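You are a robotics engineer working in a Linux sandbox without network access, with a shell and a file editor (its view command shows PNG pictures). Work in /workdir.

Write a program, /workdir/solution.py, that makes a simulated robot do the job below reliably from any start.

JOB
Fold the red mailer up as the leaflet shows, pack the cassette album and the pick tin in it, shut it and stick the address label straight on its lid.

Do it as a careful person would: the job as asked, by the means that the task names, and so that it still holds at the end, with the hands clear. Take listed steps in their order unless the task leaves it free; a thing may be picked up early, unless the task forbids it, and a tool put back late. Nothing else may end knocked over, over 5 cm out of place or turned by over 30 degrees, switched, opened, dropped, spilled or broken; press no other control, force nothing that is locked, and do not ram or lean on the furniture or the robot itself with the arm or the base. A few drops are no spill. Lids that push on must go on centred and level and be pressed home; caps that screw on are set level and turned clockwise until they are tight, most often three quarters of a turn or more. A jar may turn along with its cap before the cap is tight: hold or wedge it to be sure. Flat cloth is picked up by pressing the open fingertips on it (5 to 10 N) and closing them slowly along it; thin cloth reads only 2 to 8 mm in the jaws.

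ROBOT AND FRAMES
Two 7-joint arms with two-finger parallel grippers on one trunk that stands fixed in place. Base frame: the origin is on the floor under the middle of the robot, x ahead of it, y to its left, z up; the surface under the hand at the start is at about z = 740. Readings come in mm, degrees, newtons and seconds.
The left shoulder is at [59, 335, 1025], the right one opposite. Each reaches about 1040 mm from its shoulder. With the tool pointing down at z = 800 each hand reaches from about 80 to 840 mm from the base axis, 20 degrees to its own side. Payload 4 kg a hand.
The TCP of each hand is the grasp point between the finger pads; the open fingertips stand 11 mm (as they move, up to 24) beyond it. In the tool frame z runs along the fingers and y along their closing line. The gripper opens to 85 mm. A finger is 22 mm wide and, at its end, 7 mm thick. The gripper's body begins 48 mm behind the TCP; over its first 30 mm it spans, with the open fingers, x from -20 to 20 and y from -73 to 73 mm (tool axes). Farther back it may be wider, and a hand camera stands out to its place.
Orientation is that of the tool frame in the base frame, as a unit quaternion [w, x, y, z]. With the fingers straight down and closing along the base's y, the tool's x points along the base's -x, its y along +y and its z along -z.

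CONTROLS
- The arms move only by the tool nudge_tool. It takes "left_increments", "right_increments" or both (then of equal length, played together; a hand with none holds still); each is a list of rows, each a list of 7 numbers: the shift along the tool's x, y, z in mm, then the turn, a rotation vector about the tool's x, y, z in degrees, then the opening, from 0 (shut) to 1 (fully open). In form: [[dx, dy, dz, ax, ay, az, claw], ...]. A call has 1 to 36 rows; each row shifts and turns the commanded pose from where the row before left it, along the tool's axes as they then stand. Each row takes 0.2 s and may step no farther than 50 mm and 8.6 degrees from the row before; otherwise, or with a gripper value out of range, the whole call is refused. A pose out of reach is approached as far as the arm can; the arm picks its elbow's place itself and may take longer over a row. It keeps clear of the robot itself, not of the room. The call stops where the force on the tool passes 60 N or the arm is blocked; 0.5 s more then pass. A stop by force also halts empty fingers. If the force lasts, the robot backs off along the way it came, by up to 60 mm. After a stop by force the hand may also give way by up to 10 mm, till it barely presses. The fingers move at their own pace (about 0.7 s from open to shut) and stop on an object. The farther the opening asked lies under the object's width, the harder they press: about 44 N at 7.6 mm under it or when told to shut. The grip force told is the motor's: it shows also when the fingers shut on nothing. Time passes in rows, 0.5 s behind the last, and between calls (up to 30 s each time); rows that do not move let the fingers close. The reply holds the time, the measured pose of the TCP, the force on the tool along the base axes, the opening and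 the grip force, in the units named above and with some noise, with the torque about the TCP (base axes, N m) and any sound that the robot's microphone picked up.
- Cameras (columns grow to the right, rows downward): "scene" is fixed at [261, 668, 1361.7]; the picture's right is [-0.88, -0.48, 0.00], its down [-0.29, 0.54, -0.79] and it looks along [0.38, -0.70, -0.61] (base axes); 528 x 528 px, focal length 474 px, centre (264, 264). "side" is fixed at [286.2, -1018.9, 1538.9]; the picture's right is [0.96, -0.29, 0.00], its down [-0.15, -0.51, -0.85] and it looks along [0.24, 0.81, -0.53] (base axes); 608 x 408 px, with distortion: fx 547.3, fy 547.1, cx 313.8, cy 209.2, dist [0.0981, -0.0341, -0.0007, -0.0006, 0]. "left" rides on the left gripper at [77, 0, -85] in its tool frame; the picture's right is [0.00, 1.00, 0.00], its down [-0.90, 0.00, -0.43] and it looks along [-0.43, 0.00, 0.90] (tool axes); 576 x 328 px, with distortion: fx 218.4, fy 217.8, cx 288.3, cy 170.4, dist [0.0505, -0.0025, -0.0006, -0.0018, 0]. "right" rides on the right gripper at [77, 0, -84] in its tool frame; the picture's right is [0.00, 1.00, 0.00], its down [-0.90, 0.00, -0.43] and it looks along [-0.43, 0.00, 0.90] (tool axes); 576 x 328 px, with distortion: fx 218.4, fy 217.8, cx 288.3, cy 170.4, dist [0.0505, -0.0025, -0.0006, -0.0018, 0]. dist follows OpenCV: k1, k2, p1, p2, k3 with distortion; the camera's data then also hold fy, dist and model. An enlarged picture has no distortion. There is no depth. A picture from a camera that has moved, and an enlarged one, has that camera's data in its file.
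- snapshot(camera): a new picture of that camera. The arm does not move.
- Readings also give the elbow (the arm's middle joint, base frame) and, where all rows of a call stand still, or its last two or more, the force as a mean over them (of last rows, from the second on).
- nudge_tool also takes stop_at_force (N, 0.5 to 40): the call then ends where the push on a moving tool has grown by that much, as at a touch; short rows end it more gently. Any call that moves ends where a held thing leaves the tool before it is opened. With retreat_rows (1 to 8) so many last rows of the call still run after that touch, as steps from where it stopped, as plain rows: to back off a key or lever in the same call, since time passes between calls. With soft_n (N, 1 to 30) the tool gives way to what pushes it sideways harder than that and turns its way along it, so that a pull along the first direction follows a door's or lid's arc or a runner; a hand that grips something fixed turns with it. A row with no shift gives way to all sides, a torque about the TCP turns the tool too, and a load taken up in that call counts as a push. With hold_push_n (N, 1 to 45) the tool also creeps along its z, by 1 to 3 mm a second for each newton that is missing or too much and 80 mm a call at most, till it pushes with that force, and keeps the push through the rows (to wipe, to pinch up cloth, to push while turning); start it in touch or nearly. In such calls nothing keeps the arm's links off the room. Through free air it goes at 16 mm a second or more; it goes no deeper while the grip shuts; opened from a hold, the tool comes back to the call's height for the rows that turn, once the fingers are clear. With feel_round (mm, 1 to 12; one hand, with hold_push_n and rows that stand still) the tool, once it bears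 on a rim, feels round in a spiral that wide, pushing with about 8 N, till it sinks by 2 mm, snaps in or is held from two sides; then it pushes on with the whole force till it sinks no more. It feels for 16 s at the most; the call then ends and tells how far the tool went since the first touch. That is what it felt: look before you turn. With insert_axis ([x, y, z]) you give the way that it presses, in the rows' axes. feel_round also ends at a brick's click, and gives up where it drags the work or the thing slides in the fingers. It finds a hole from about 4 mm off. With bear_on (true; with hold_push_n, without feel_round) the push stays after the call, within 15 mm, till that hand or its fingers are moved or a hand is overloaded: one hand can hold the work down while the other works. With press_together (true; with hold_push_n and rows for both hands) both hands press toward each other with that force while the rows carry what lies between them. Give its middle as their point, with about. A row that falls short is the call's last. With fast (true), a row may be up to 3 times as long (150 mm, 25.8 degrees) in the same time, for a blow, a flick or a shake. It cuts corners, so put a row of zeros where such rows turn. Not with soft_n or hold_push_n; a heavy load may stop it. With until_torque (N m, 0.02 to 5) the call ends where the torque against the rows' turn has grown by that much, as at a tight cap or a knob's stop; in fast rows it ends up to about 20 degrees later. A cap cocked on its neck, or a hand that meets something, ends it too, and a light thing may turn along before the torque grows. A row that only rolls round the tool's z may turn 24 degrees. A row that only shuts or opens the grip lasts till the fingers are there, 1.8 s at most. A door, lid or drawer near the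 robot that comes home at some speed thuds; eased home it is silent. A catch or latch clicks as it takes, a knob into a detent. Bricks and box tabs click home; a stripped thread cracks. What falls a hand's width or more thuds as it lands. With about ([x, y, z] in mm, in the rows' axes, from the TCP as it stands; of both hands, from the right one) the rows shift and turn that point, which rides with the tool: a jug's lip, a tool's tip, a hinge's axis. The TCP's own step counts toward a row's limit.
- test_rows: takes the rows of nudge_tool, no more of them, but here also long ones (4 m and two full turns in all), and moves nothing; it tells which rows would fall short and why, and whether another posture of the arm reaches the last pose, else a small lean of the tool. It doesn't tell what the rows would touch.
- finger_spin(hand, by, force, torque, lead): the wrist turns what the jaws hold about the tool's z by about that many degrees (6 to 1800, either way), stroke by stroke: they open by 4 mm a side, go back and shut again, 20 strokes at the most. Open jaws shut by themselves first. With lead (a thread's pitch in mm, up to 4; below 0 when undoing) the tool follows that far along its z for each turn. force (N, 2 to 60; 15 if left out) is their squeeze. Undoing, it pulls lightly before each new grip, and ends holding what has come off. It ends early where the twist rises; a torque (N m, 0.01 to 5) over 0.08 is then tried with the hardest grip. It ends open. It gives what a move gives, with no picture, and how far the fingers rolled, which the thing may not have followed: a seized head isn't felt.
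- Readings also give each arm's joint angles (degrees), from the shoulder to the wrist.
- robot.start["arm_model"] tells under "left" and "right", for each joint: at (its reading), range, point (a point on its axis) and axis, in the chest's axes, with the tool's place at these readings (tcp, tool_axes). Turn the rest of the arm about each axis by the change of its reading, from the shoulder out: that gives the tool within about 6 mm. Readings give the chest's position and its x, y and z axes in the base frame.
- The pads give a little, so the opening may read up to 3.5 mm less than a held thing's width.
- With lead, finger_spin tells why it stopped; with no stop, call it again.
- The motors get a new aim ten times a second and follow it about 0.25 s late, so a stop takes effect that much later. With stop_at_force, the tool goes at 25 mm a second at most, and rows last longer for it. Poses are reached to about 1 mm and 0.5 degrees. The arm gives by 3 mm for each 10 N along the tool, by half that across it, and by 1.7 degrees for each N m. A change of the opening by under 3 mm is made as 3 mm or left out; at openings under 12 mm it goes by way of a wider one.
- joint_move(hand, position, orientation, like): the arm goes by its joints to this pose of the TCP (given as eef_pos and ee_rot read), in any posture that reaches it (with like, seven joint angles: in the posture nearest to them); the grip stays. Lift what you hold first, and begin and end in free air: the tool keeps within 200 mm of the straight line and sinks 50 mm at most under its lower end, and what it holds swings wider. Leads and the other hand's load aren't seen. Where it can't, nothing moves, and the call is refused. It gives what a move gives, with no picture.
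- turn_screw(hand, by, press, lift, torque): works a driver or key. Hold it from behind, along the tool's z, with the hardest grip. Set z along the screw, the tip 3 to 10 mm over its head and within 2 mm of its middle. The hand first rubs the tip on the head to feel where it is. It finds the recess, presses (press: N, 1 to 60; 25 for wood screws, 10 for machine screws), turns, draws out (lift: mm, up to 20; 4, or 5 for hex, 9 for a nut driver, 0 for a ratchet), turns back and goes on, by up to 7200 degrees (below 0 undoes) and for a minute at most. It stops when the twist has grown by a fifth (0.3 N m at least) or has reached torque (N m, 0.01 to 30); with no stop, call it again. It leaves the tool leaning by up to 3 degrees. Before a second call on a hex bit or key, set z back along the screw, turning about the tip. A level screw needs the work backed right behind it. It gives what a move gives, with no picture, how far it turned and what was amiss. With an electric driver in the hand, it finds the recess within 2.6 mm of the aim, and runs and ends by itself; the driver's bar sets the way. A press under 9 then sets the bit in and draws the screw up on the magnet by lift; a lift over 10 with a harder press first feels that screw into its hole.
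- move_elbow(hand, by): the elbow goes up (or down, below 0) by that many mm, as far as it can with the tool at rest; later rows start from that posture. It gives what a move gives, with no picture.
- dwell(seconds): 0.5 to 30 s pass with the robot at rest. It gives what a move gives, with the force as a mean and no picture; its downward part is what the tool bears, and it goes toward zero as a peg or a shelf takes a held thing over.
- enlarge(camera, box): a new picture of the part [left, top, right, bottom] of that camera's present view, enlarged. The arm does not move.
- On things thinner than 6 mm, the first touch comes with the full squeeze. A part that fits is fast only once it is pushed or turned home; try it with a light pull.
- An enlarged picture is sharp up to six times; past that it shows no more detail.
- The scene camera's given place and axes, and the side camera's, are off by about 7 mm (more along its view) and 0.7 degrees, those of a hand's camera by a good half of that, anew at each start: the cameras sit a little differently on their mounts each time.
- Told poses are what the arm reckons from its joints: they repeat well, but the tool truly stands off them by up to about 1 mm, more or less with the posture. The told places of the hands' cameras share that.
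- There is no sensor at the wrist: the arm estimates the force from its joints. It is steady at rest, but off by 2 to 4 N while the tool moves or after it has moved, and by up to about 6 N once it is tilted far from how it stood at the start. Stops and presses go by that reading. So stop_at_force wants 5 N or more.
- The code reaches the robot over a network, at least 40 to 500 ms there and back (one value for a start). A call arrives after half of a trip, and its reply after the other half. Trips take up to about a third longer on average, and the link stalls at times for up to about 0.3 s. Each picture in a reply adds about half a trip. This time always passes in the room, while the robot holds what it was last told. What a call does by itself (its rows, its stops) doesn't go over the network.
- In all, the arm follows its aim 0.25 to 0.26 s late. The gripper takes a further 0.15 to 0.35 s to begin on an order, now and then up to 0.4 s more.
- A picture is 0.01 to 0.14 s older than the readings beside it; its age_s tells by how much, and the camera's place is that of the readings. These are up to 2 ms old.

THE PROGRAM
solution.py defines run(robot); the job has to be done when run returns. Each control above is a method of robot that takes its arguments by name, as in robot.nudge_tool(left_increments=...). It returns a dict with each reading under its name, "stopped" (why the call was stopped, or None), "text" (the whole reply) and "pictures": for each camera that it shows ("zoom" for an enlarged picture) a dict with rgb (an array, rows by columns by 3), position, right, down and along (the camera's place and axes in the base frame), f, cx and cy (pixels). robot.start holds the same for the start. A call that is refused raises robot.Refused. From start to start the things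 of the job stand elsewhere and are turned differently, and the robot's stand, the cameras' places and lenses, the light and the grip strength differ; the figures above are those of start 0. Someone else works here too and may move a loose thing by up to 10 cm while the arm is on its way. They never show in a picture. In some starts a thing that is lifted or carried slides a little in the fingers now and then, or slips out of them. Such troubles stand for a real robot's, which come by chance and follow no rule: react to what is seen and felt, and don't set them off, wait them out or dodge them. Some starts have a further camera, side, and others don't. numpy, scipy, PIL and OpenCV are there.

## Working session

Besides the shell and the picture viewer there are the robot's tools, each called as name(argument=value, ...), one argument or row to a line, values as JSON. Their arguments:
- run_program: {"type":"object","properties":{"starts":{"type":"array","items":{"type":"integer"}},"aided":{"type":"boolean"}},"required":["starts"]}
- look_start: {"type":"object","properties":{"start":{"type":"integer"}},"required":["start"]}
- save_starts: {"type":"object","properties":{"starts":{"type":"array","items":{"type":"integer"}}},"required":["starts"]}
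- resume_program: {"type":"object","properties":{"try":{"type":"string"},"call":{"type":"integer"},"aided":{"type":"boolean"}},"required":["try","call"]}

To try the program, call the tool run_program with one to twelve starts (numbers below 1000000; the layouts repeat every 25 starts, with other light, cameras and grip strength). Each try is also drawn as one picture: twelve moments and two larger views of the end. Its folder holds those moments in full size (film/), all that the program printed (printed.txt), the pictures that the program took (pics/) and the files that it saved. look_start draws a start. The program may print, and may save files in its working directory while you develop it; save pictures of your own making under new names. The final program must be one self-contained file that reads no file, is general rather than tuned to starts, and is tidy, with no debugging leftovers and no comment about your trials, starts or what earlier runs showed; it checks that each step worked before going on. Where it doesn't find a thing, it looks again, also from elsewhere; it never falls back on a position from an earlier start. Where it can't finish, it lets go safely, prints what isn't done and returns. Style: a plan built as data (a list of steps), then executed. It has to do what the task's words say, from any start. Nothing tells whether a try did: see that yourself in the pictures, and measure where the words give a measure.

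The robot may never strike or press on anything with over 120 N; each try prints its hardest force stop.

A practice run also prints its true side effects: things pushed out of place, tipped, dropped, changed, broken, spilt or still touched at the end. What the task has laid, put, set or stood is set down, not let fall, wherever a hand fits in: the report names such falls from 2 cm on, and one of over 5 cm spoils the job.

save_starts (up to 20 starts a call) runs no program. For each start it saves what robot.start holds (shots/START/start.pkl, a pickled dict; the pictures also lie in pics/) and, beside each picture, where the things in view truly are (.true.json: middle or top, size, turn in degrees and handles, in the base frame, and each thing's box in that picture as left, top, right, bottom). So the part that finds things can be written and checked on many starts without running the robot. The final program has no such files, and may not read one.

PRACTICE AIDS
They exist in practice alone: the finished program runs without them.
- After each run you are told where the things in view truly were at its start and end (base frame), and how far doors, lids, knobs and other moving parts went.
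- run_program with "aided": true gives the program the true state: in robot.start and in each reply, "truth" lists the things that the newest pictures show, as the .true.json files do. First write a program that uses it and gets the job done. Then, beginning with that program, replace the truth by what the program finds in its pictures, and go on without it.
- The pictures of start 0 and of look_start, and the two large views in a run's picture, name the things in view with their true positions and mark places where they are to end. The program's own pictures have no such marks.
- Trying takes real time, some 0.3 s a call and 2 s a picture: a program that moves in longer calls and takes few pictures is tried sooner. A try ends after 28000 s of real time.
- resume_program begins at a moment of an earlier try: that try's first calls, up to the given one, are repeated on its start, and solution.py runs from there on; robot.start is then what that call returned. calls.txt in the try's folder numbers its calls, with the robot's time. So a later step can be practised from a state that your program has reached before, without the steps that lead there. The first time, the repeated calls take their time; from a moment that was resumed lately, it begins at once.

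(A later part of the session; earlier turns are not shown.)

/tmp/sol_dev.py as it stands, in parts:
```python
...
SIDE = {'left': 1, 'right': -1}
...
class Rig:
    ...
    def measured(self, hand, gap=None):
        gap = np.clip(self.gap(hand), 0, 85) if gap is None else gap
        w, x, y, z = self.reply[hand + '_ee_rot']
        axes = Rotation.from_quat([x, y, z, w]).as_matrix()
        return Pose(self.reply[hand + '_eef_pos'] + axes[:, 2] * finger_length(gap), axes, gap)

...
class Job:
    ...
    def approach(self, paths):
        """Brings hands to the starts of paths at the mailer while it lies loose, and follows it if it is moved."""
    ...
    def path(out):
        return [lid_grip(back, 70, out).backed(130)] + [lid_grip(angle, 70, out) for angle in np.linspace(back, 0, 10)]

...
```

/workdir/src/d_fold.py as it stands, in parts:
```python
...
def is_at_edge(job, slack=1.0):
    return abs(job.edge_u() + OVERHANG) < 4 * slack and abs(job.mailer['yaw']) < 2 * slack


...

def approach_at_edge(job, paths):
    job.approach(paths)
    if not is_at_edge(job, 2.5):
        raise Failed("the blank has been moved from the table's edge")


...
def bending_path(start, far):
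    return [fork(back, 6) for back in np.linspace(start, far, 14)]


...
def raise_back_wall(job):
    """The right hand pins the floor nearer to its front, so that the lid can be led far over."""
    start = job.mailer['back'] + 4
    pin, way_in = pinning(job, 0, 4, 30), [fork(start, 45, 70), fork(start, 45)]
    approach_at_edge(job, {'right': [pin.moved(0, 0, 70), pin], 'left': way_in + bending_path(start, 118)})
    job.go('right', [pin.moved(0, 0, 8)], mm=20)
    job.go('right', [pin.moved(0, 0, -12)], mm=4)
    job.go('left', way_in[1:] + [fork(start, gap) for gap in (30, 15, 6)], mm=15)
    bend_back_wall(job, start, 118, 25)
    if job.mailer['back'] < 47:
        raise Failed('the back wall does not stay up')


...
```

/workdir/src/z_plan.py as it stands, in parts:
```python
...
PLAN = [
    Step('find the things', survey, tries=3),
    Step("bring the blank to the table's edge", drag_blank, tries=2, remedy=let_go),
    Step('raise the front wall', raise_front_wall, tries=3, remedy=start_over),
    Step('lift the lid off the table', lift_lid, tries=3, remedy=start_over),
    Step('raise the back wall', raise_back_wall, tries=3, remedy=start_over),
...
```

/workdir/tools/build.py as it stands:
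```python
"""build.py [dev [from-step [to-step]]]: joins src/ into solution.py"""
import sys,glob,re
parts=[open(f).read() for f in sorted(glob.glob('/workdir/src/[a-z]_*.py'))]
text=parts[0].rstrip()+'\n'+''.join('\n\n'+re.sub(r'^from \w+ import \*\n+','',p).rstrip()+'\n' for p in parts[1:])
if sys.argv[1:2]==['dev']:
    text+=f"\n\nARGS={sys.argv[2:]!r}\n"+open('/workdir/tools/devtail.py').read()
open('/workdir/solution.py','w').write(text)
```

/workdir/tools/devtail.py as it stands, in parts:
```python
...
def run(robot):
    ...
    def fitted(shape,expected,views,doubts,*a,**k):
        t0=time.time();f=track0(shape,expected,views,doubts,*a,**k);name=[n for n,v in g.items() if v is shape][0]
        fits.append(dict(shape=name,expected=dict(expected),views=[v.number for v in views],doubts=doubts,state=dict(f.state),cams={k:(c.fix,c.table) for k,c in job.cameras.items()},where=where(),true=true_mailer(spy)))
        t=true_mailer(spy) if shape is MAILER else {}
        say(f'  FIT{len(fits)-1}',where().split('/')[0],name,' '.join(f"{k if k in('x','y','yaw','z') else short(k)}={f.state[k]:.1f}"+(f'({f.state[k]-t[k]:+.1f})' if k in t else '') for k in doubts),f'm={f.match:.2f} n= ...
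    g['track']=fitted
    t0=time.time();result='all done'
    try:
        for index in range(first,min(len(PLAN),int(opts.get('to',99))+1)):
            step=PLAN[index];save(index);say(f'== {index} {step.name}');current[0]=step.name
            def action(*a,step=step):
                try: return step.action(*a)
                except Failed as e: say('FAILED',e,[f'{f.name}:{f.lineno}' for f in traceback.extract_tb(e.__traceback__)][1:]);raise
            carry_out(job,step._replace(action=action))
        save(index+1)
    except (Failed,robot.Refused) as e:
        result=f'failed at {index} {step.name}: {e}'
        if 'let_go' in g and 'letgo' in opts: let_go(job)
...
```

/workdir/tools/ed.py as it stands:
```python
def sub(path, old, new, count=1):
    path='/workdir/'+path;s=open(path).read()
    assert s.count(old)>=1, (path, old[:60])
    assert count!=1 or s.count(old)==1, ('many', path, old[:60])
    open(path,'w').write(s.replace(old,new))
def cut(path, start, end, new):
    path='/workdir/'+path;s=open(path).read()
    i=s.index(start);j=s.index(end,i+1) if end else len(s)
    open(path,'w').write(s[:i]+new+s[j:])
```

```bash
cd /workdir; cut -c1-200 runs/089_start30/log.txt
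```

```text
101 248s == 3 lift the lid off the table
103 264s swing left [-26, 26, 4, 111, 116, -86, -104] 
107 269s   FIT0 lift_lid:1182 MAILER x=543.4(-1.6) y=-129.7(+0.3) yaw=1.2(+0.2) m=0.90 n=446 0.1s
108 271s lift_lid:1183 r[-35,1,9] F[0,0,2] e1 g0.0 T(545,-130,1) FW=86 LFE=-11 RFE=-11  
109 275s lift_lid:1184 r[-34,0,-7] F[0,0,2] e0 g0.0 T(542,-130,1 z6 t25) FW=86 LFE=-11 RFE=-11  
110 277s lift_lid:1185 l[147,91,78] F[0,0,1] e1 g56.4 T(542,-130,1 z6 t25) FW=86 LFE=-11 RFE=-11  
111 280s lift_lid:1186 l[146,89,67] F[1,-2,2] e1 g3.2 T(542,-130,1 z5 t21) FW=86 L=5 LFE=-11 LW=23 RFE=-11  
112 282s lift_lid:1187 l[147,91,77] F[-1,-1,-1] e1 g2.8 T(545,-127,1 z8 t25) FW=86 LFE=-11 LW=24 RFE=-11  
113 285s lift_lid:1190 r[23,0,21] F[1,1,2] e1 g0.0 T(545,-127,1 z9 t23) FW=86 LFE=-11 LW=23 RFE=-11  
114 288s lift_lid:1191 l[141,92,69] F[1,0,-1] e1 g6.4 r[27,0,8] F[-5,-4,23] e11 g0.0 T(547,-127,0) FW=86 BW=33 L=7 LFE=-11 LW=19 RFE=-11  
115 295s lift_lid:1192/bend_back_wall:1167 l[37,93,111] F[7,1,1] e4 g3.2 T(548,-127,0) FW=86 BW=106 L=-8 LFE=-11 LW=3  
117 304s lift_lid:1192/bend_back_wall:1169 l[111,170,101] F[1,0,1] e1 g44.8 T(548,-126,1) FW=86 BW=53 LFE=-11 LW=10 RFE=-11  
121 312s   FIT1 lift_lid:1192 MAILER x=548.1(+0.1) y=-125.6(+0.4) yaw=1.5(+0.5) FW=85.2(-0.3) BW=53.2(+0.3) L=-0.3(+0.5) LW=9.4(-0.4) m=0.93 n=500 0.2s
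122 315s lift_lid:1193 r[21,-4,19] F[1,0,-1] e1 g0.0 T(548,-127,1) FW=86 BW=53 LFE=-11 RFE=-11  
123 316s == 4 raise the back wall
127 321s   FIT2 raise_back_wall:1200 MAILER x=547.6(-0.4) y=-125.4(+1.6) yaw=0.9(-0.1) m=0.65 n=472 0.1s
128 324s raise_back_wall:1201 r[14,0,17] F[0,-1,2] e0 g0.0 T(548,-127,1) FW=86 BW=53 LFE=-11 LW=10 RFE=-11  
129 326s raise_back_wall:1202 r[14,0,7] F[-6,-5,22] e11 g0.0 T(548,-126,1) FW=86 BW=53 LFE=-11 LW=10 RFE=-11  
130 329s raise_back_wall:1203 l[118,92,93] F[2,-1,0] e1 g5.2 T(548,-126,1) FW=86 BW=54 LFE=-11 LW=10 RFE=-11  
131 338s raise_back_wall:1204/bend_back_wall:1167 l[11,93,104] F[6,2,2] e1 g7.2 T(548,-126,1) FW=86 BW=109 LFE=-11 LW=8  
133 371s raise_back_wall:1204/bend_back_wall:1169 l[103,170,104] F[2,-1,0] e0 g44.8 T(548,-126,1) FW=86 BW=56 LFE=-11 LW=8 RFE=-11  
137 379s   FIT3 raise_back_wall:1204 MAILER x=548.1(+0.1) y=-125.4(+0.6) yaw=1.6(+0.6) FW=84.7(-0.8) BW=56.7(+0.7) L=0.5(-0.1) LW=7.7(-0.3) m=0.94 n=513 0.1s
138 381s == 5 hold the back wall
140 386s clamp_back_wall:1213 l[61,72,18] F[0,0,0] e1 g60.0 T(549,-126,1) FW=86 BW=56 LFE=-11 LW=8 RFE=-11  
141 389s clamp_back_wall:1214 l[56,72,17] F[7,1,14] e12 g2.8 T(548,-126,2) FW=86 BW=85 LFE=-11 LW=8  
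142 391s clamp_back_wall:1218 r[13,0,13] F[0,-2,0] e0 g0.0 T(548,-126,2) FW=86 BW=85 LFE=-11 LW=8  
143 392s clamp_back_wall:1219 r[-38,-39,127] F[1,0,0] e0 g0.0 T(548,-126,2) FW=86 BW=85 LFE=-11 LW=8  
147 398s   FIT4 clamp_back_wall:1221 MAILER x=547.4(+0.4) y=-126.1(+0.9) yaw=1.7(-0.3) FW=83.8(-1.7) BW=84.9(+0.3) L=0.0(-0.4) m=0.95 n=526 0.1s
148 400s END all done T(547,-127,2) FW=86 BW=85 LFE=-11 LW=8 cassette[853, 138, 774] y39 t0 tin[598, 176, 750] y-6 t0 label[745, -375, 816] y-19 t0
```

```bash
cd /workdir; python3 - <<'E'
import sys;sys.path.insert(0,'tools')
from ed import *
f='src/d_fold.py'
sub(f,'''def approach_at_edge(job, paths):
    job.approach(paths)
    if not is_at_edge(job, 2.5):
''','''def approach_at_edge(job, paths, slack=2.5):
    job.approach(paths)
    if not is_at_edge(job, slack):
''')
sub(f,"'left': way_in + bending_path(start, 118)})","'left': way_in + bending_path(start, 118)}, slack=4)")
sub('tools/devtail.py',"""    try:
        for index in range(first""","""    try:
        if 'remedy' in opts:
            job.rig.told={h:job.rig.measured(h) for h in SIDE};PLAN[first].remedy(job)
        for index in range(first""")
E
python3 tools/build.py dev from=087.30 to=5 remedy=1
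```

```text
(no output)
```

resume_program(
  try="087_start30",
  call=116,
  aided=true,
)

```text
start 30: the program ran to its end; ended at 613 s after 110 calls; force stops 0; side effects: order box back is still touched; order box left back ear is still touched; picture: runs/090_start30/film.png
truly, at the start (base frame, mm): red mailer middle [637.0, -168.0, 741.0], turned -76.0 degrees; cassette album middle [853.0, 138.0, 774.0], turned -51.0 degrees; red mailer inside top [641.0, -167.0, 743.0], turned -76.0 degrees; pick tin middle [598.0, 176.0, 750.0], turned -96.0 degrees; address label middle [745.0, -375.0, 816.0], turned -109.0 degrees; red mailer front wall middle [560.0, -187.0, 741.0], turned to 0.0 degrees (shut 90.0, open 0.0); red mailer right front ear middle [587.0, -292.0, 741.0], turned to -0.0 degrees (shut 90.0, open 0.0); red mailer right outer wall middle [665.0, -279.0, 741.0], turned to -0.0 degrees (shut 90.0, open 0.0); red mailer left front ear middle [535.0, -82.0, 741.0], turned to -0.0 degrees (shut 90.0, open 0.0); red mailer right wall top middle [672.0, -307.0, 741.0], turned to 0.0 degrees (shut 90.0, open 0.0); red mailer right inner wall middle [678.0, -334.0, 741.0], turned to 0.0 degrees (shut 90.0, open 0.0); red mailer left inner wall middle [596.0, -2.0, 741.0], turned to 0.0 degrees (shut 90.0, open 0.0); red mailer left outer wall middle [610.0, -58.0, 741.0], turned to -0.0 degrees (shut 90.0, open 0.0); red mailer right back ear middle [739.0, -255.0, 741.0], turned to 0.0 degrees (shut 90.0, open 0.0); red mailer back wall middle [715.0, -149.0, 741.0], turned to -0.0 degrees (shut 90.0, open 0.0); red mailer left wall top middle [603.0, -30.0, 741.0], turned to 0.0 degrees (shut 90.0, open 0.0)
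truly, at the end (base frame, mm): red mailer middle [540.0, -129.0, 742.0], turned -89.0 degrees; cassette album middle [853.0, 138.0, 774.0], turned -51.0 degrees; red mailer inside top [544.0, -129.0, 744.0], turned -89.0 degrees; pick tin middle [598.0, 176.0, 750.0], turned -96.0 degrees; address label middle [745.0, -375.0, 816.0], turned -109.0 degrees; red mailer left back ear middle [593.0, -20.0, 765.0], turned to 0.2 degrees (shut 90.0, open 0.0); red mailer left outer wall middle [537.0, -15.0, 742.0], turned to 0.5 degrees (shut 90.0, open 0.0); red mailer left lid wing middle [597.0, -32.0, 846.0], turned to 2.9 degrees (shut 90.0, open 0.0); red mailer left wall top middle [537.0, 14.0, 742.0], turned to 0.1 degrees (shut 90.0, open 0.0); red mailer back wall middle [596.0, -128.0, 768.0], turned to 84.7 degrees (shut 90.0, open 0.0); red mailer left inner wall middle [536.0, 42.0, 742.0], turned to -0.0 degrees (shut 90.0, open 0.0); red mailer left front ear middle [477.0, -22.0, 765.0], turned to -10.6 degrees (shut 90.0, open 0.0); red mailer right lid wing middle [601.0, -223.0, 848.0], turned to 0.0 degrees (shut 90.0, open 0.0); red mailer lid middle [599.0, -127.0, 846.0], turned to 4.0 degrees (shut 90.0, open 0.0); red mailer front wall middle [483.0, -130.0, 767.0], turned to 84.7 degrees (shut 90.0, open 0.0); red mailer tuck flap middle [601.0, -127.0, 920.0], turned to -0.0 degrees (shut 90.0, open 0.0)
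truly, parts that move: red mailer front wall turns from 90 (shut) to 0 (open) degrees: 0 at the start, 0 to 86.5 on the way, 84.7 at the end; red mailer right front ear turns from 90 (shut) to 0 (open) degrees: -0 at the start, -10.7 to -0 on the way, -10.7 at the end; red mailer right outer wall turns from 90 (shut) to 0 (open) degrees: -0 at the start, -0 to 1.1 on the way, 0 at the end; red mailer left front ear turns from 90 (shut) to 0 (open) degrees: -0 at the start, -10.7 to -0 on the way, -10.6 at the end; red mailer right wall top turns from 90 (shut) to 0 (open) degrees: 0 at the start, 0 to 0.2 on the way, 0.1 at the end; red mailer right inner wall turns from 90 (shut) to 0 (open) degrees: 0 at the start, 0 to 0 on the way, 0 at the end; red mailer left inner wall turns from 90 (shut) to 0 (open) degrees: 0 at the start, 0 to 0 on the way, -0 at the end; red mailer left outer wall turns from 90 (shut) to 0 (open) degrees: -0 at the start, -0 to 0.6 on the way, 0.5 at the end
all done 613s real 474s
```

```bash
cd /workdir; cut -c1-200 runs/090_start30/log.txt
```

```text
101 304s start_over:1093/let_go:984 l[111,171,100] F[0,0,1] e1 g56.8 T(548,-126,1) FW=85 BW=50 LFE=-11 LW=10 RFE=-11  
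102 311s start_over:1093/feel:851 l[96,259,175] F[1,0,0] e1 g56.8 T(548,-126,1) FW=85 BW=50 LFE=-11 RFE=-11  
103 314s start_over:1093/let_go:984 r[14,0,8] F[2,0,1] e2 g12.0 T(548,-126,1) FW=85 BW=50 LFE=-11 RFE=-11  
104 321s start_over:1093/feel:851 r[-31,0,134] F[0,-1,-1] e11 g12.0 T(544,-126,1) FW=85 BW=49 LFE=-11 LW=10 RFE=-11  
108 330s UNSETTLED right start_over:1094/<lambda>:1980
110 331s   FIT0 start_over:1094 MAILER x=543.9(-0.1) y=-125.1(+0.9) yaw=0.9(-0.1) FW=87.5(+2.7) BW=48.9(-0.2) m=0.95 n=689 0.2s
114 335s   FIT1 start_over:1095 MAILER x=543.9(-0.1) y=-125.4(+0.6) yaw=0.9(-0.1) m=0.96 n=698 0.1s
116 346s swing left [-56, 39, -94, 91, 33, 87, 142] 
120 352s   FIT2 start_over:1095 MAILER x=541.8(-2.2) y=-126.4(-0.4) yaw=1.1(+0.1) m=0.73 n=548 0.1s
121 355s start_over:1095/drag_blank:1073 l[20,113,15] F[1,0,1] e1 g0.0 r[20,-113,16] F[0,-1,0] e0 g0.0 T(544,-126,1) LFE=-11 LW=10 RFE=-11  
122 357s start_over:1095/drag_blank:1074 l[20,113,3] F[-4,3,12] e7 g0.0 r[20,-113,2] F[-3,-2,13] e6 g0.0 T(544,-126,1) LFE=-11 LW=10 RFE=-11  
123 362s start_over:1095/drag_blank:1077 l[20,108,2] F[0,6,12] e7 g0.0 r[14,-118,2] F[5,3,12] e8 g0.0 T(542,-129,0) LFE=-11 LW=10 RFE=-11  
124 364s start_over:1095/drag_blank:1079 l[20,112,16] F[0,-1,0] e1 g0.0 r[19,-114,16] F[0,0,0] e1 g0.0 T(540,-131,0) LFE=-11 LW=10 RFE=-11  
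125 365s start_over:1095/drag_blank:1080 l[20,127,103] F[0,-1,-1] e0 g0.0 r[20,-127,103] F[0,0,-1] e0 g0.0 T(540,-131,0) LFE=-11 LW=10 RFE=-11  
129 370s   FIT3 start_over:1095 MAILER x=539.2(-0.8) y=-130.8(+0.2) yaw=-0.5(-0.5) m=0.97 n=691 0.1s
130 371s == 3 lift the lid off the table
132 385s swing left [-43, 39, -17, 114, 113, -84, -55] 
136 390s   FIT4 lift_lid:1182 MAILER x=537.8(-2.2) y=-130.9(+0.1) yaw=-0.2(-0.2) m=0.84 n=370 0.1s
137 392s lift_lid:1183 r[-35,0,8] F[0,0,1] e1 g0.0 T(540,-131,0) FW=85 BW=49 LFE=-11 LW=10 RFE=-11  
138 396s lift_lid:1184 r[-34,-1,-8] F[0,-1,1] e1 g0.0 T(533,-131,0 z2 t25) FW=85 BW=47 LFE=-11 LW=10 RFE=-11  
139 398s lift_lid:1185 l[86,92,131] F[1,1,0] e1 g56.4 T(533,-131,0 z2 t25) FW=85 BW=47 LFE=-11 LW=10 RFE=-11  
140 402s lift_lid:1186 l[85,91,119] F[0,-1,2] e1 g3.2 T(534,-131,-1 z2 t24) FW=85 BW=40 LFE=-11 LW=14 RFE=-11  
141 403s lift_lid:1187 l[85,91,130] F[0,0,0] e1 g2.8 T(539,-130,0 z7 t28) FW=85 BW=39 LFE=-11 LW=13 RFE=-11  
142 406s lift_lid:1190 r[24,1,21] F[0,-2,8] e3 g0.0 T(540,-131,0 z7 t27) FW=85 BW=42 L=-4 LFE=-11 LW=13 RFE=-11  
143 413s lift_lid:1191 l[140,91,70] F[1,1,1] e1 g6.4 r[26,0,8] F[-4,-4,22] e11 g0.0 T(512,-137,5) FW=85 BW=31 LFE=-11 LW=10  
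144 420s lift_lid:1192/bend_back_wall:1167 l[36,90,116] F[8,-3,10] e7 g3.2 T(514,-137,7) FW=85 BW=56 L=43 LW=-5  
146 428s lift_lid:1192/bend_back_wall:1169 l[111,169,100] F[0,-1,1] e0 g44.8 T(515,-137,7) FW=85 BW=38 L=15 LFE=-11 LW=3  
150 438s   FIT5 lift_lid:1192 MAILER x=514.7(-0.3) y=-135.7(+1.3) yaw=6.9(-0.1) FW=83.7(-1.1) BW=41.0(+2.9) L=12.0(-3.2) LW=3.6(+0.9) m=0.89 n=508 0.2s
151 440s lift_lid:1193 r[51,-1,18] F[1,0,0] e1 g0.0 T(514,-137,7) FW=85 BW=38 L=15 LFE=-11 LW=3 RFE=-11  
152 441s == 4 raise the back wall
156 448s   FIT6 raise_back_wall:1200 MAILER x=515.1(+1.1) y=-136.6(+0.4) yaw=6.4(-0.6) m=0.54 n=506 0.1s
156 448s FAILED the blank has been moved from the table's edge ['raise_back_wall:1200', 'approach_at_edge:1089']
157 450s start_over:1093/let_go:984 l[125,161,92] F[1,0,1] e1 g56.8 T(514,-137,7) FW=85 BW=38 L=15 LFE=-11 LW=3 RFE=-11  
158 457s start_over:1093/feel:851 l[110,248,171] F[1,1,0] e1 g56.8 T(514,-137,7) FW=85 BW=38 L=15 LFE=-11 LW=3 RFE=-11  
159 459s start_over:1093/let_go:984 r[13,0,78] F[1,1,1] e1 g12.0 T(514,-137,7) FW=85 BW=38 L=15 LFE=-11 LW=3 RFE=-11  
160 466s start_over:1093/feel:851 r[-32,0,216] F[1,0,0] e0 g12.0 T(514,-137,7) FW=85 BW=38 L=15 LFE=-11 LW=3 RFE=-11  
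164 473s   FIT7 start_over:1094 MAILER x=513.9(-0.1) y=-136.9(+0.1) yaw=6.5(-0.5) FW=86.6(+1.8) BW=40.2(+2.0) m=0.95 n=696 0.1s
168 477s   FIT8 start_over:1095 MAILER x=513.8(-0.2) y=-136.7(+0.3) yaw=6.5(-0.5) m=0.95 n=710 0.1s
170 490s swing left [-57, 40, -95, 92, 34, 86, 135] 
174 495s   FIT9 start_over:1095 MAILER x=512.1(-1.9) y=-137.9(-0.9) yaw=6.5(-0.5) m=0.85 n=530 0.1s
175 498s start_over:1095/drag_blank:1073 l[42,113,16] F[0,1,1] e1 g0.0 r[32,-113,16] F[0,-1,3] e0 g0.0 T(514,-137,7) LW=3 RFE=-11  
176 500s start_over:1095/drag_blank:1074 l[42,113,2] F[-3,2,11] e6 g0.0 r[32,-113,2] F[-2,-3,16] e6 g0.0 T(514,-137,7) LFE=-11 LW=3 RFE=-11  
177 505s start_over:1095/drag_blank:1077 l[83,111,3] F[-4,0,10] e7 g0.0 r[45,-111,2] F[-6,-4,13] e7 g0.0 T(538,-130,0) LFE=-11 LBE=-3 LW=3 RFE=-11  
178 506s start_over:1095/drag_blank:1079 l[42,113,17] F[-1,-1,-1] e1 g0.0 r[32,-114,16] F[1,-1,-2] e1 g0.0 T(540,-129,0) LW=3 RFE=-11  
179 508s start_over:1095/drag_blank:1080 l[42,126,104] F[0,0,-1] e1 g0.0 r[32,-127,103] F[0,-2,1] e0 g0.0 T(540,-129,0) LW=3 RFE=-11  
183 512s   FIT10 start_over:1095 MAILER x=539.1(-0.9) y=-128.8(+0.2) yaw=0.2(+0.2) m=0.96 n=696 0.1s
186 531s swing left [-41, 35, -16, 112, 117, -83, -88] 
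189 534s   FIT11 raise_back_wall:1200 MAILER x=539.3(-0.7) y=-128.7(+0.3) yaw=0.1(+0.1) m=0.78 n=511 0.1s
190 536s raise_back_wall:1201 r[13,0,15] F[0,-1,2] e1 g0.0 T(540,-129,0) FW=85 BW=39 L=15 LFE=-11 LW=3 RFE=-11  
191 538s raise_back_wall:1202 r[14,0,7] F[-6,-5,24] e11 g0.0 T(540,-129,0) FW=85 BW=39 L=15 LFE=-11 LW=3 RFE=-11  
192 541s raise_back_wall:1203 l[138,93,76] F[2,2,2] e2 g3.2 T(540,-129,1) FW=85 BW=43 L=-5 LFE=-11 LW=15 RFE=-11  
193 549s raise_back_wall:1204/bend_back_wall:1167 l[13,92,105] F[9,-1,2] e4 g3.2 T(540,-129,1) FW=85 BW=113 LFE=-11  
195 582s raise_back_wall:1204/bend_back_wall:1169 l[103,170,104] F[1,0,1] e0 g45.2 T(540,-129,1) FW=85 BW=55 L=4 LFE=-11 LW=3 RFE=-11  
199 592s   FIT12 raise_back_wall:1204 MAILER x=540.3(-0.7) y=-127.8(+1.2) yaw=1.2(+0.2) FW=84.0(-0.7) BW=55.2(+0.3) L=4.5(+0.6) LW=4.5(+1.5) m=0.94 n=522 0.2s
200 594s == 5 hold the back wall
202 599s clamp_back_wall:1213 l[61,71,19] F[0,-1,1] e1 g60.4 T(541,-129,1) FW=85 BW=55 L=4 LFE=-11 LW=3 RFE=-11  
203 602s clamp_back_wall:1214 l[56,71,17] F[4,2,17] e13 g2.8 T(541,-129,1) FW=85 BW=85 L=4 LFE=-11 LW=3  
204 604s clamp_back_wall:1218 r[12,-2,12] F[0,-1,0] e1 g0.0 T(540,-129,1) FW=85 BW=85 L=4 LFE=-11 LW=3  
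205 605s clamp_back_wall:1219 r[-39,-40,127] F[1,-1,1] e0 g0.0 T(540,-129,1) FW=85 BW=85 L=4 LFE=-11 LW=3  
209 611s   FIT13 clamp_back_wall:1221 MAILER x=540.0(-0.0) y=-128.7(+0.3) yaw=1.1(+0.1) FW=83.0(-1.7) BW=85.2(+0.5) L=3.5(-0.5) m=0.97 n=513 0.2s
210 613s END all done T(540,-129,1) FW=85 BW=85 L=4 LFE=-11 LW=3 cassette[853, 138, 774] y39 t0 tin[598, 176, 750] y-6 t0 label[745, -375, 816] y-19 t0
```

```bash
cd /workdir && ls && wc -l src/*.py && cat tools/build.py && sed -n 1,400p src/a_base.py
```

```text
__pycache__
ex.py
lib.py
pics
runs
shots
solution.py
src
src_082
src_084
start0
tools
view
  389 src/a_base.py
  384 src/b_see.py
  235 src/c_job.py
  355 src/d_fold.py
  183 src/e_pack.py
  163 src/f_shut.py
  150 src/g_label.py
   63 src/z_plan.py
 1922 total
"""build.py [dev [from-step [to-step]]]: joins src/ into solution.py"""
import sys,glob,re
parts=[open(f).read() for f in sorted(glob.glob('/workdir/src/[a-z]_*.py'))]
text=parts[0].rstrip()+'\n'+''.join('\n\n'+re.sub(r'^from \w+ import \*\n+','',p).rstrip()+'\n' for p in parts[1:])
if sys.argv[1:2]==['dev']:
    text+=f"\n\nARGS={sys.argv[2:]!r}\n"+open('/workdir/tools/devtail.py').read()
open('/workdir/solution.py','w').write(text)
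"""Folds the red mailer, packs the cassette and the tin, shuts the lid and sticks the label on it.

Lengths are in mm, angles in degrees.  The mailer's own frame has its origin under the middle of
its floor, u toward the lid, v to the left and z up.
"""
import re
from collections import namedtuple

import cv2
import numpy as np
from scipy.spatial import cKDTree
from scipy.spatial.transform import Rotation

X, Y, Z = np.eye(3)
TABLE = 740.0
SIDE = {'left': 1, 'right': -1}
OTHER = {'left': 'right', 'right': 'left'}


class Failed(Exception):
    """A step did not work."""


# ---------------------------------------------------------------------------------------------
# Geometry
# ---------------------------------------------------------------------------------------------

def vec(*values):
    return np.array(values, float)


def unit(v):
    return np.asarray(v, float) / np.linalg.norm(v)


def skew(v):
    return np.array([[0, -v[2], v[1]], [v[2], 0, -v[0]], [-v[1], v[0], 0]], float)


def rot(axis, degrees):
    k, a = skew(axis), np.radians(degrees)
    return np.eye(3) + np.sin(a) * k + (1 - np.cos(a)) * k @ k


def turn_between(a, b):
    """Rotation vector, in the axes of a, that turns a into b."""
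    return Rotation.from_matrix(a.T @ b).as_rotvec(degrees=True)


def turned(rotvec):
    return Rotation.from_rotvec(rotvec, degrees=True).as_matrix()


def wrap(degrees, period=360):
    return (degrees + period / 2) % period - period / 2


def aim(z, x):
    """Tool axes from the direction of the fingers and of the camera's side."""
    return np.column_stack([x, np.cross(z, x), z])


class Frame:
    """A place and axes."""

    def __init__(self, origin=(0, 0, 0), axes=np.eye(3)):
        self.origin, self.axes = np.asarray(origin, float), axes

    def __call__(self, points):
        return np.asarray(points, float) @ self.axes.T + self.origin

    def __mul__(self, other):
        if isinstance(other, Frame):
            return Frame(self(other.origin), self.axes @ other.axes)
        return Pose(self(other.tip), self.axes @ other.axes, other.gap)

    @property
    def yaw(self):
        return np.degrees(np.arctan2(self.axes[1, 0], self.axes[0, 0]))

    def local(self, points):
        return (np.asarray(points, float) - self.origin) @ self.axes


def on_table(x, y, yaw=0.0):
    return Frame((x, y, TABLE), rot(Z, yaw))


def hinge(point, axis, degrees):
    axes = rot(axis, degrees)
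    return Frame(point - axes @ point, axes)


# ---------------------------------------------------------------------------------------------
# The hands and arms
# ---------------------------------------------------------------------------------------------

DOWN = aim(-Z, -X)
CAMERA = vec(77, 0, -85)
FINGERTIP = np.array([[a * 11, b * 7, 0] for a in (1, -1) for b in (1, -1)]
                     + [[a * 8, b * 13, -6.5] for a in (1, -1) for b in (1, -1)], float)


def finger_length(gap):
    """How far the fingertips stand beyond the TCP at this opening."""
    return np.sqrt(57.5 ** 2 - (gap / 2 - 5.6) ** 2) - 33.0


class Pose(namedtuple('Pose', 'tip axes gap', defaults=[0.0])):
    """A hand: the point between its fingertips, its axes and its opening."""

    @property
    def tcp(self):
        return self.tip - self.axes[:, 2] * finger_length(self.gap)

    def moved(self, *shift):
        return self._replace(tip=self.tip + vec(*shift))

    def backed(self, distance):
        return self._replace(tip=self.tip - self.axes[:, 2] * distance)

    def opened(self, gap):
        return self._replace(gap=gap)

    def jaws(self, gap):
        """Only the fingers move."""
        return self.opened(gap).backed(finger_length(self.gap) - finger_length(gap))

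    def at_height(self, z):
        return self.moved(0, 0, max(0, z - self.tip[2]))

    def towards(self, other, t):
        return Pose(self.tip + (other.tip - self.tip) * t,
                    self.axes @ turned(turn_between(self.axes, other.axes) * t),
                    self.gap + (other.gap - self.gap) * t)

    def steps_to(self, other, mm, deg):
        far = max(np.linalg.norm(other.tcp - self.tcp) / mm,
                  np.linalg.norm(turn_between(self.axes, other.axes)) / deg)
        return max(1, int(np.ceil(far - 1e-6)))


def lean(hand, out=0.0, forward=0.0, camera=0.0):
    """Tool axes with the wrist leaning out to the hand's own side and the fingers pointing forward.

    The camera is on the robot's side at camera = 0 and on the inner side at 90.
    """
    s = SIDE[hand]
    return rot(Y, -forward) @ rot(X, -s * out) @ rot(Z, s * camera) @ DOWN


def touching(axes, point, direction):
    """Shut fingers that just touch a surface at a point, pushing in a direction."""
    return Pose(point - direction * max(FINGERTIP @ axes.T @ direction), axes)


def watching(point, axes, distance, gap=85.0):
    """A hand whose camera has a point in the middle of its free view."""
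    ray = rot(Y, -12) @ Z
    return Pose(point - axes @ (CAMERA + distance * ray - finger_length(gap) * Z), axes, gap)


def hand_balls(pose):
    """Balls (x, y, z, radius) that enclose a hand and its wrist."""
    half = pose.gap / 2
    balls = [(x, s * (half + 5), z, 9) for s in (1, -1) for x in (-5, 5) for z in (-7, -18, -29, -40)]
    balls += [(x, s * y, z, r) for s in (1, -1) for x in (-6, 6) for y, z, r in
              ((half + 8, -52, 15), (half * 0.7 + 22, -66, 15), (half * 0.5 + 37, -80, 15),
               (half * 0.25 + 50, -92, 15), (half * 0.4 + 12, -78, 15), (40, -106, 18))]
    balls += [(0, 0, -102, 26), (0, 0, -130, 42), (-38, 0, -130, 26), (45, 0, -140, 26),
              (78, 0, -120, 26), (55, -22, -185, 28), (55, 22, -185, 28)]
    balls += [(0, 0, z, 48) for z in range(-170, -340, -40)]
    balls = np.array(balls, float)
    return np.column_stack([Frame(pose.tip, pose.axes)(balls[:, :3]), balls[:, 3]])


def along_path(path, mm=25.0, deg=7.0):
    poses = [path[0]]
    for a, b in zip(path, path[1:]):
        n = a.steps_to(b, mm, deg)
        poses += [a.towards(b, k / n) for k in range(1, n + 1)]
    return poses


def sweep(path):
    return np.array([hand_balls(pose) for pose in along_path(path)])


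class Room:
    """Points on the things, and balls round the other arm, that a hand has to keep clear of."""

    def __init__(self, points, balls=((0, 0, 0, 0),)):
        self.tree, self.balls = cKDTree(np.vstack([[(0, 0, 0)], *points])), np.array(balls, float)

    def clearance(self, balls):
        things = self.tree.query(balls[..., :3], distance_upper_bound=150)[0]
        arm = np.linalg.norm(balls[..., None, :3] - self.balls[:, :3], axis=-1) - self.balls[:, 3]
        return (np.minimum(things, arm.min(-1)) - balls[..., 3]).min(-1)

    def route(self, start, end):
        """The lowest way between two poses that is free."""
        def crowding(path):
            return np.sum(np.maximum(0, 25 - self.clearance(sweep(path))) ** 3) + 300 * len(along_path(path))

        heights = [max(start.tip[2], end.tip[2]), TABLE + 130, TABLE + 200, TABLE + 270]
        return min([[start, end]] + [[start, start.at_height(z), end.at_height(z), end] for z in heights], key=crowding)


class Arm:
    """Kinematics of one arm, for many postures at once."""

    def __init__(self, hand, start):
        model = start['arm_model'][hand]
        chest = Frame(start['chest position'], np.array(start['chest axes']).T)
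        self.side = SIDE[hand]
        self.zero = np.array(model['at'])
        self.low, self.high = np.array(model['range']).T
        self.points = chest(model['point'])
        self.axes = np.array([chest.axes @ unit(a) for a in model['axis']])
        self.tool = chest * Frame(model['tcp'], np.array(model['tool_axes']).T)

    def forward(self, q):
        """TCP, tool axes, joint places and joint axes."""
        angles = np.radians(q - self.zero)[:, :, None, None]
        r, t = np.tile(np.eye(3), (len(q), 1, 1)), np.zeros((len(q), 3))
        places, axes = [], []
        for i, (point, axis) in enumerate(zip(self.points, self.axes)):
            places.append(r @ point + t)
            axes.append(r @ axis)
            k = skew(axis)
            r = r @ (np.eye(3) + np.sin(angles[:, i]) * k + (1 - np.cos(angles[:, i])) * (k @ k))
            t = places[-1] - r @ point
        return r @ self.tool.origin + t, r @ self.tool.axes, np.stack(places, 1), np.stack(axes, 1)

    def solve(self, q, pose, rounds):
        """Postures near q that reach a pose, and by how much each misses it."""
        goal = pose.tcp
        for _ in range(rounds):
            tcp, r, places, axes = self.forward(q)
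            error = np.hstack([(goal - tcp) / 300,
                               Rotation.from_matrix(pose.axes @ r.transpose(0, 2, 1)).as_rotvec()])
            jac = np.concatenate([np.cross(axes, tcp[:, None] - places) / 300, axes], 2)
            normal = jac.transpose(0, 2, 1) @ jac + 1e-3 * np.eye(6)
            step = (jac @ np.linalg.solve(normal, error[..., None]))[..., 0]
            step /= np.maximum(1, np.abs(step).max(1, keepdims=True) / 0.3)
            q = np.clip(q + np.degrees(step), self.low, self.high)
        return q, np.linalg.norm(error, axis=1) * 300

    def postures(self, pose):
        """Many different postures, elbow up, that reach a pose."""
        seeds = np.random.default_rng(0).uniform(self.low, self.high, (80, 7)) * [.35, 0, .6, .7, .8, .7, .9]
        q, miss = self.solve(seeds + [0, 60, 0, 0, 0, 0, 0], pose, 50)
        return q[(miss < 1) & (q[:, 1] > 0)]

    def links(self, q):
        """Points along the upper arm and the forearm."""
        places = self.forward(q)[2]
        t = np.linspace(0, 1, 7)[None, :, None]
        return np.concatenate([places[:, a, None] * (1 - t) + places[:, b, None] * t
                               for a, b in ((1, 3), (3, 5))], 1)

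    def ease(self, q, poses, other):
        """How easily each posture follows the poses: about the degrees that its joints have to spare."""
        worst = np.full(len(q), 30.0)
        for pose in poses:
            q, miss = self.solve(q, pose, 4)
            links = self.links(q)
            elbow = links[:, 6]
            apart = np.linalg.norm(links[:, 4:, None] - other[:, :3], axis=3) - other[:, 3] - 48
            worst = np.min([worst, np.minimum(q - self.low, self.high - q).min(1), np.abs(q[:, 5]) + 5,
                            (elbow[:, 2] - TABLE - 140) / 5, 33 - 3 * miss, 5 + apart.min((1, 2)) / 3,
                            (780 - elbow[:, 1] * self.side) / 4,
                            (elbow[:, 1] * self.side + np.maximum(elbow[:, 0] - 100, 0)) / 5], axis=0)
        return worst


class Rig:
    """The robot, moved by poses of its fingertips."""

    def __init__(self, robot):
        self.robot = robot
        self.reply = robot.start
        self.arms = {hand: Arm(hand, robot.start) for hand in SIDE}
        self.told = {hand: self.measured(hand) for hand in SIDE}
        self.heard = ''

    def note(self, reply):
        self.reply = reply
        self.heard += reply['text']
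        return reply

    def gap(self, hand):
        return self.reply[hand + '_finger_gap']

    def force(self, hand):
        return np.array(self.reply[hand + '_ft_force'])

    def joints(self, hand):
        return np.array([self.reply[hand + '_joint angles']], float)

    def measured(self, hand, gap=None):
        gap = np.clip(self.gap(hand), 0, 85) if gap is None else gap
        w, x, y, z = self.reply[hand + '_ee_rot']
        axes = Rotation.from_quat([x, y, z, w]).as_matrix()
        return Pose(self.reply[hand + '_eef_pos'] + axes[:, 2] * finger_length(gap), axes, gap)

    def balls(self, hand):
        links = self.arms[hand].links(self.joints(hand))[0]
        return np.vstack([hand_balls(self.measured(hand)), np.column_stack([links, np.full(len(links), 58)])])

    def wait(self, seconds):
        self.note(self.robot.dwell(seconds=seconds))

    def rows(self, goals, mm, deg):
        """Poses of both hands, row by row, from where they are through the goals."""
        rows, now = [], self.told
        for goal in goals:
            n = max(now[hand].steps_to(goal[hand], mm, deg) for hand in SIDE)
            rows += [{hand: now[hand].towards(goal[hand], k / n) for hand in SIDE} for k in range(1, n + 1)]
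            now = goal
        return rows

    def increments(self, hand, rows):
        """The rows as the robot takes them: it rounds shifts to 0.1 mm, so each makes up for the one before."""
        poses = [self.told[hand]] + [row[hand] for row in rows]
        at, increments = poses[0].tcp, []
        for a, b in zip(poses, poses[1:]):
            shift = np.round(a.axes.T @ (b.tcp - at), 1)
            at = at + a.axes @ shift
            increments.append([*shift.tolist(), *turn_between(a.axes, b.axes).tolist(), float(np.clip(b.gap / 85, 0, 1))])
        return increments

    def move(self, paths, mm=40.0, deg=8.0, carrying=False, **options):
        """Moves the hands in step along their paths.  Returns why they were stopped, if they were."""
        goals = [{hand: paths[hand][min(i, len(paths[hand]) - 1)] if hand in paths else self.told[hand]
                  for hand in SIDE} for i in range(max(map(len, paths.values())))]
        rows, hands = self.rows(goals, mm, deg), list(paths)
        for _ in range(30):
            part = rows[:36]
            sent = {hand + '_increments': self.increments(hand, part) for hand in hands}
            stopped = self.note(self.robot.nudge_tool(**sent, **options))['stopped']
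            if not stopped:
                self.told, rows = dict(part[-1]), rows[36:]
                if not rows:
                    break
                continue
            row = re.search(r'row (\d+)', stopped)
            done = min(int(row.group(1)), len(part)) if row else 1
            self.told = {hand: self.measured(hand, part[done - 1][hand].gap) for hand in SIDE}
            if carrying or 'left the tool' not in stopped:
                break
            rows, hands = self.rows(rows[done - 1:done], min(mm, 8), deg) + rows[done:], list(SIDE)
        return stopped

    def swing(self, hand, pose, postures):
        """Goes to a pose by the joints, in the first posture that there is a way to; both ends must be high up."""
        x, y, z, w = Rotation.from_matrix(pose.axes).as_quat().tolist()
        pose = pose.opened(self.told[hand].gap)
        for posture in postures:
            try:
                self.note(self.robot.joint_move(hand=hand, position=pose.tcp.tolist(), orientation=[w, x, y, z],
                                                like=posture.tolist()))
            except self.robot.Refused:
                continue
            self.told[hand] = pose
            self.settle(hand)
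            return

    def is_at(self, hand, pose, mm, deg):
        return pose.steps_to(self.measured(hand, pose.gap), mm, deg) == 1

    def settle(self, hand):
        """Whether a free hand is where it was told to be.  If not, its next move starts from where it is."""
        told = self.told[hand]
        if not self.is_at(hand, told, 2, 1.5):
            self.wait(0.6)
        if not self.is_at(hand, told, 2, 1.5):
            self.told[hand] = self.measured(hand, told.gap)
        return self.told[hand] is told

    def home(self, hand, axes=None, gap=None):
        """A pose high up on the hand's own side."""
        axes = lean(hand, 15) if axes is None else axes
        tip = vec(440, SIDE[hand] * 330, TABLE + 310) + axes[:, 2] * [170, 110, 0]
        return Pose(tip, axes, self.told[hand].gap if gap is None else gap)

    def ease(self, hand, path, postures=None):
        postures = self.joints(hand) if postures is None else postures
        return self.arms[hand].ease(postures, along_path(path, 50, 12), self.balls(OTHER[hand]))
```

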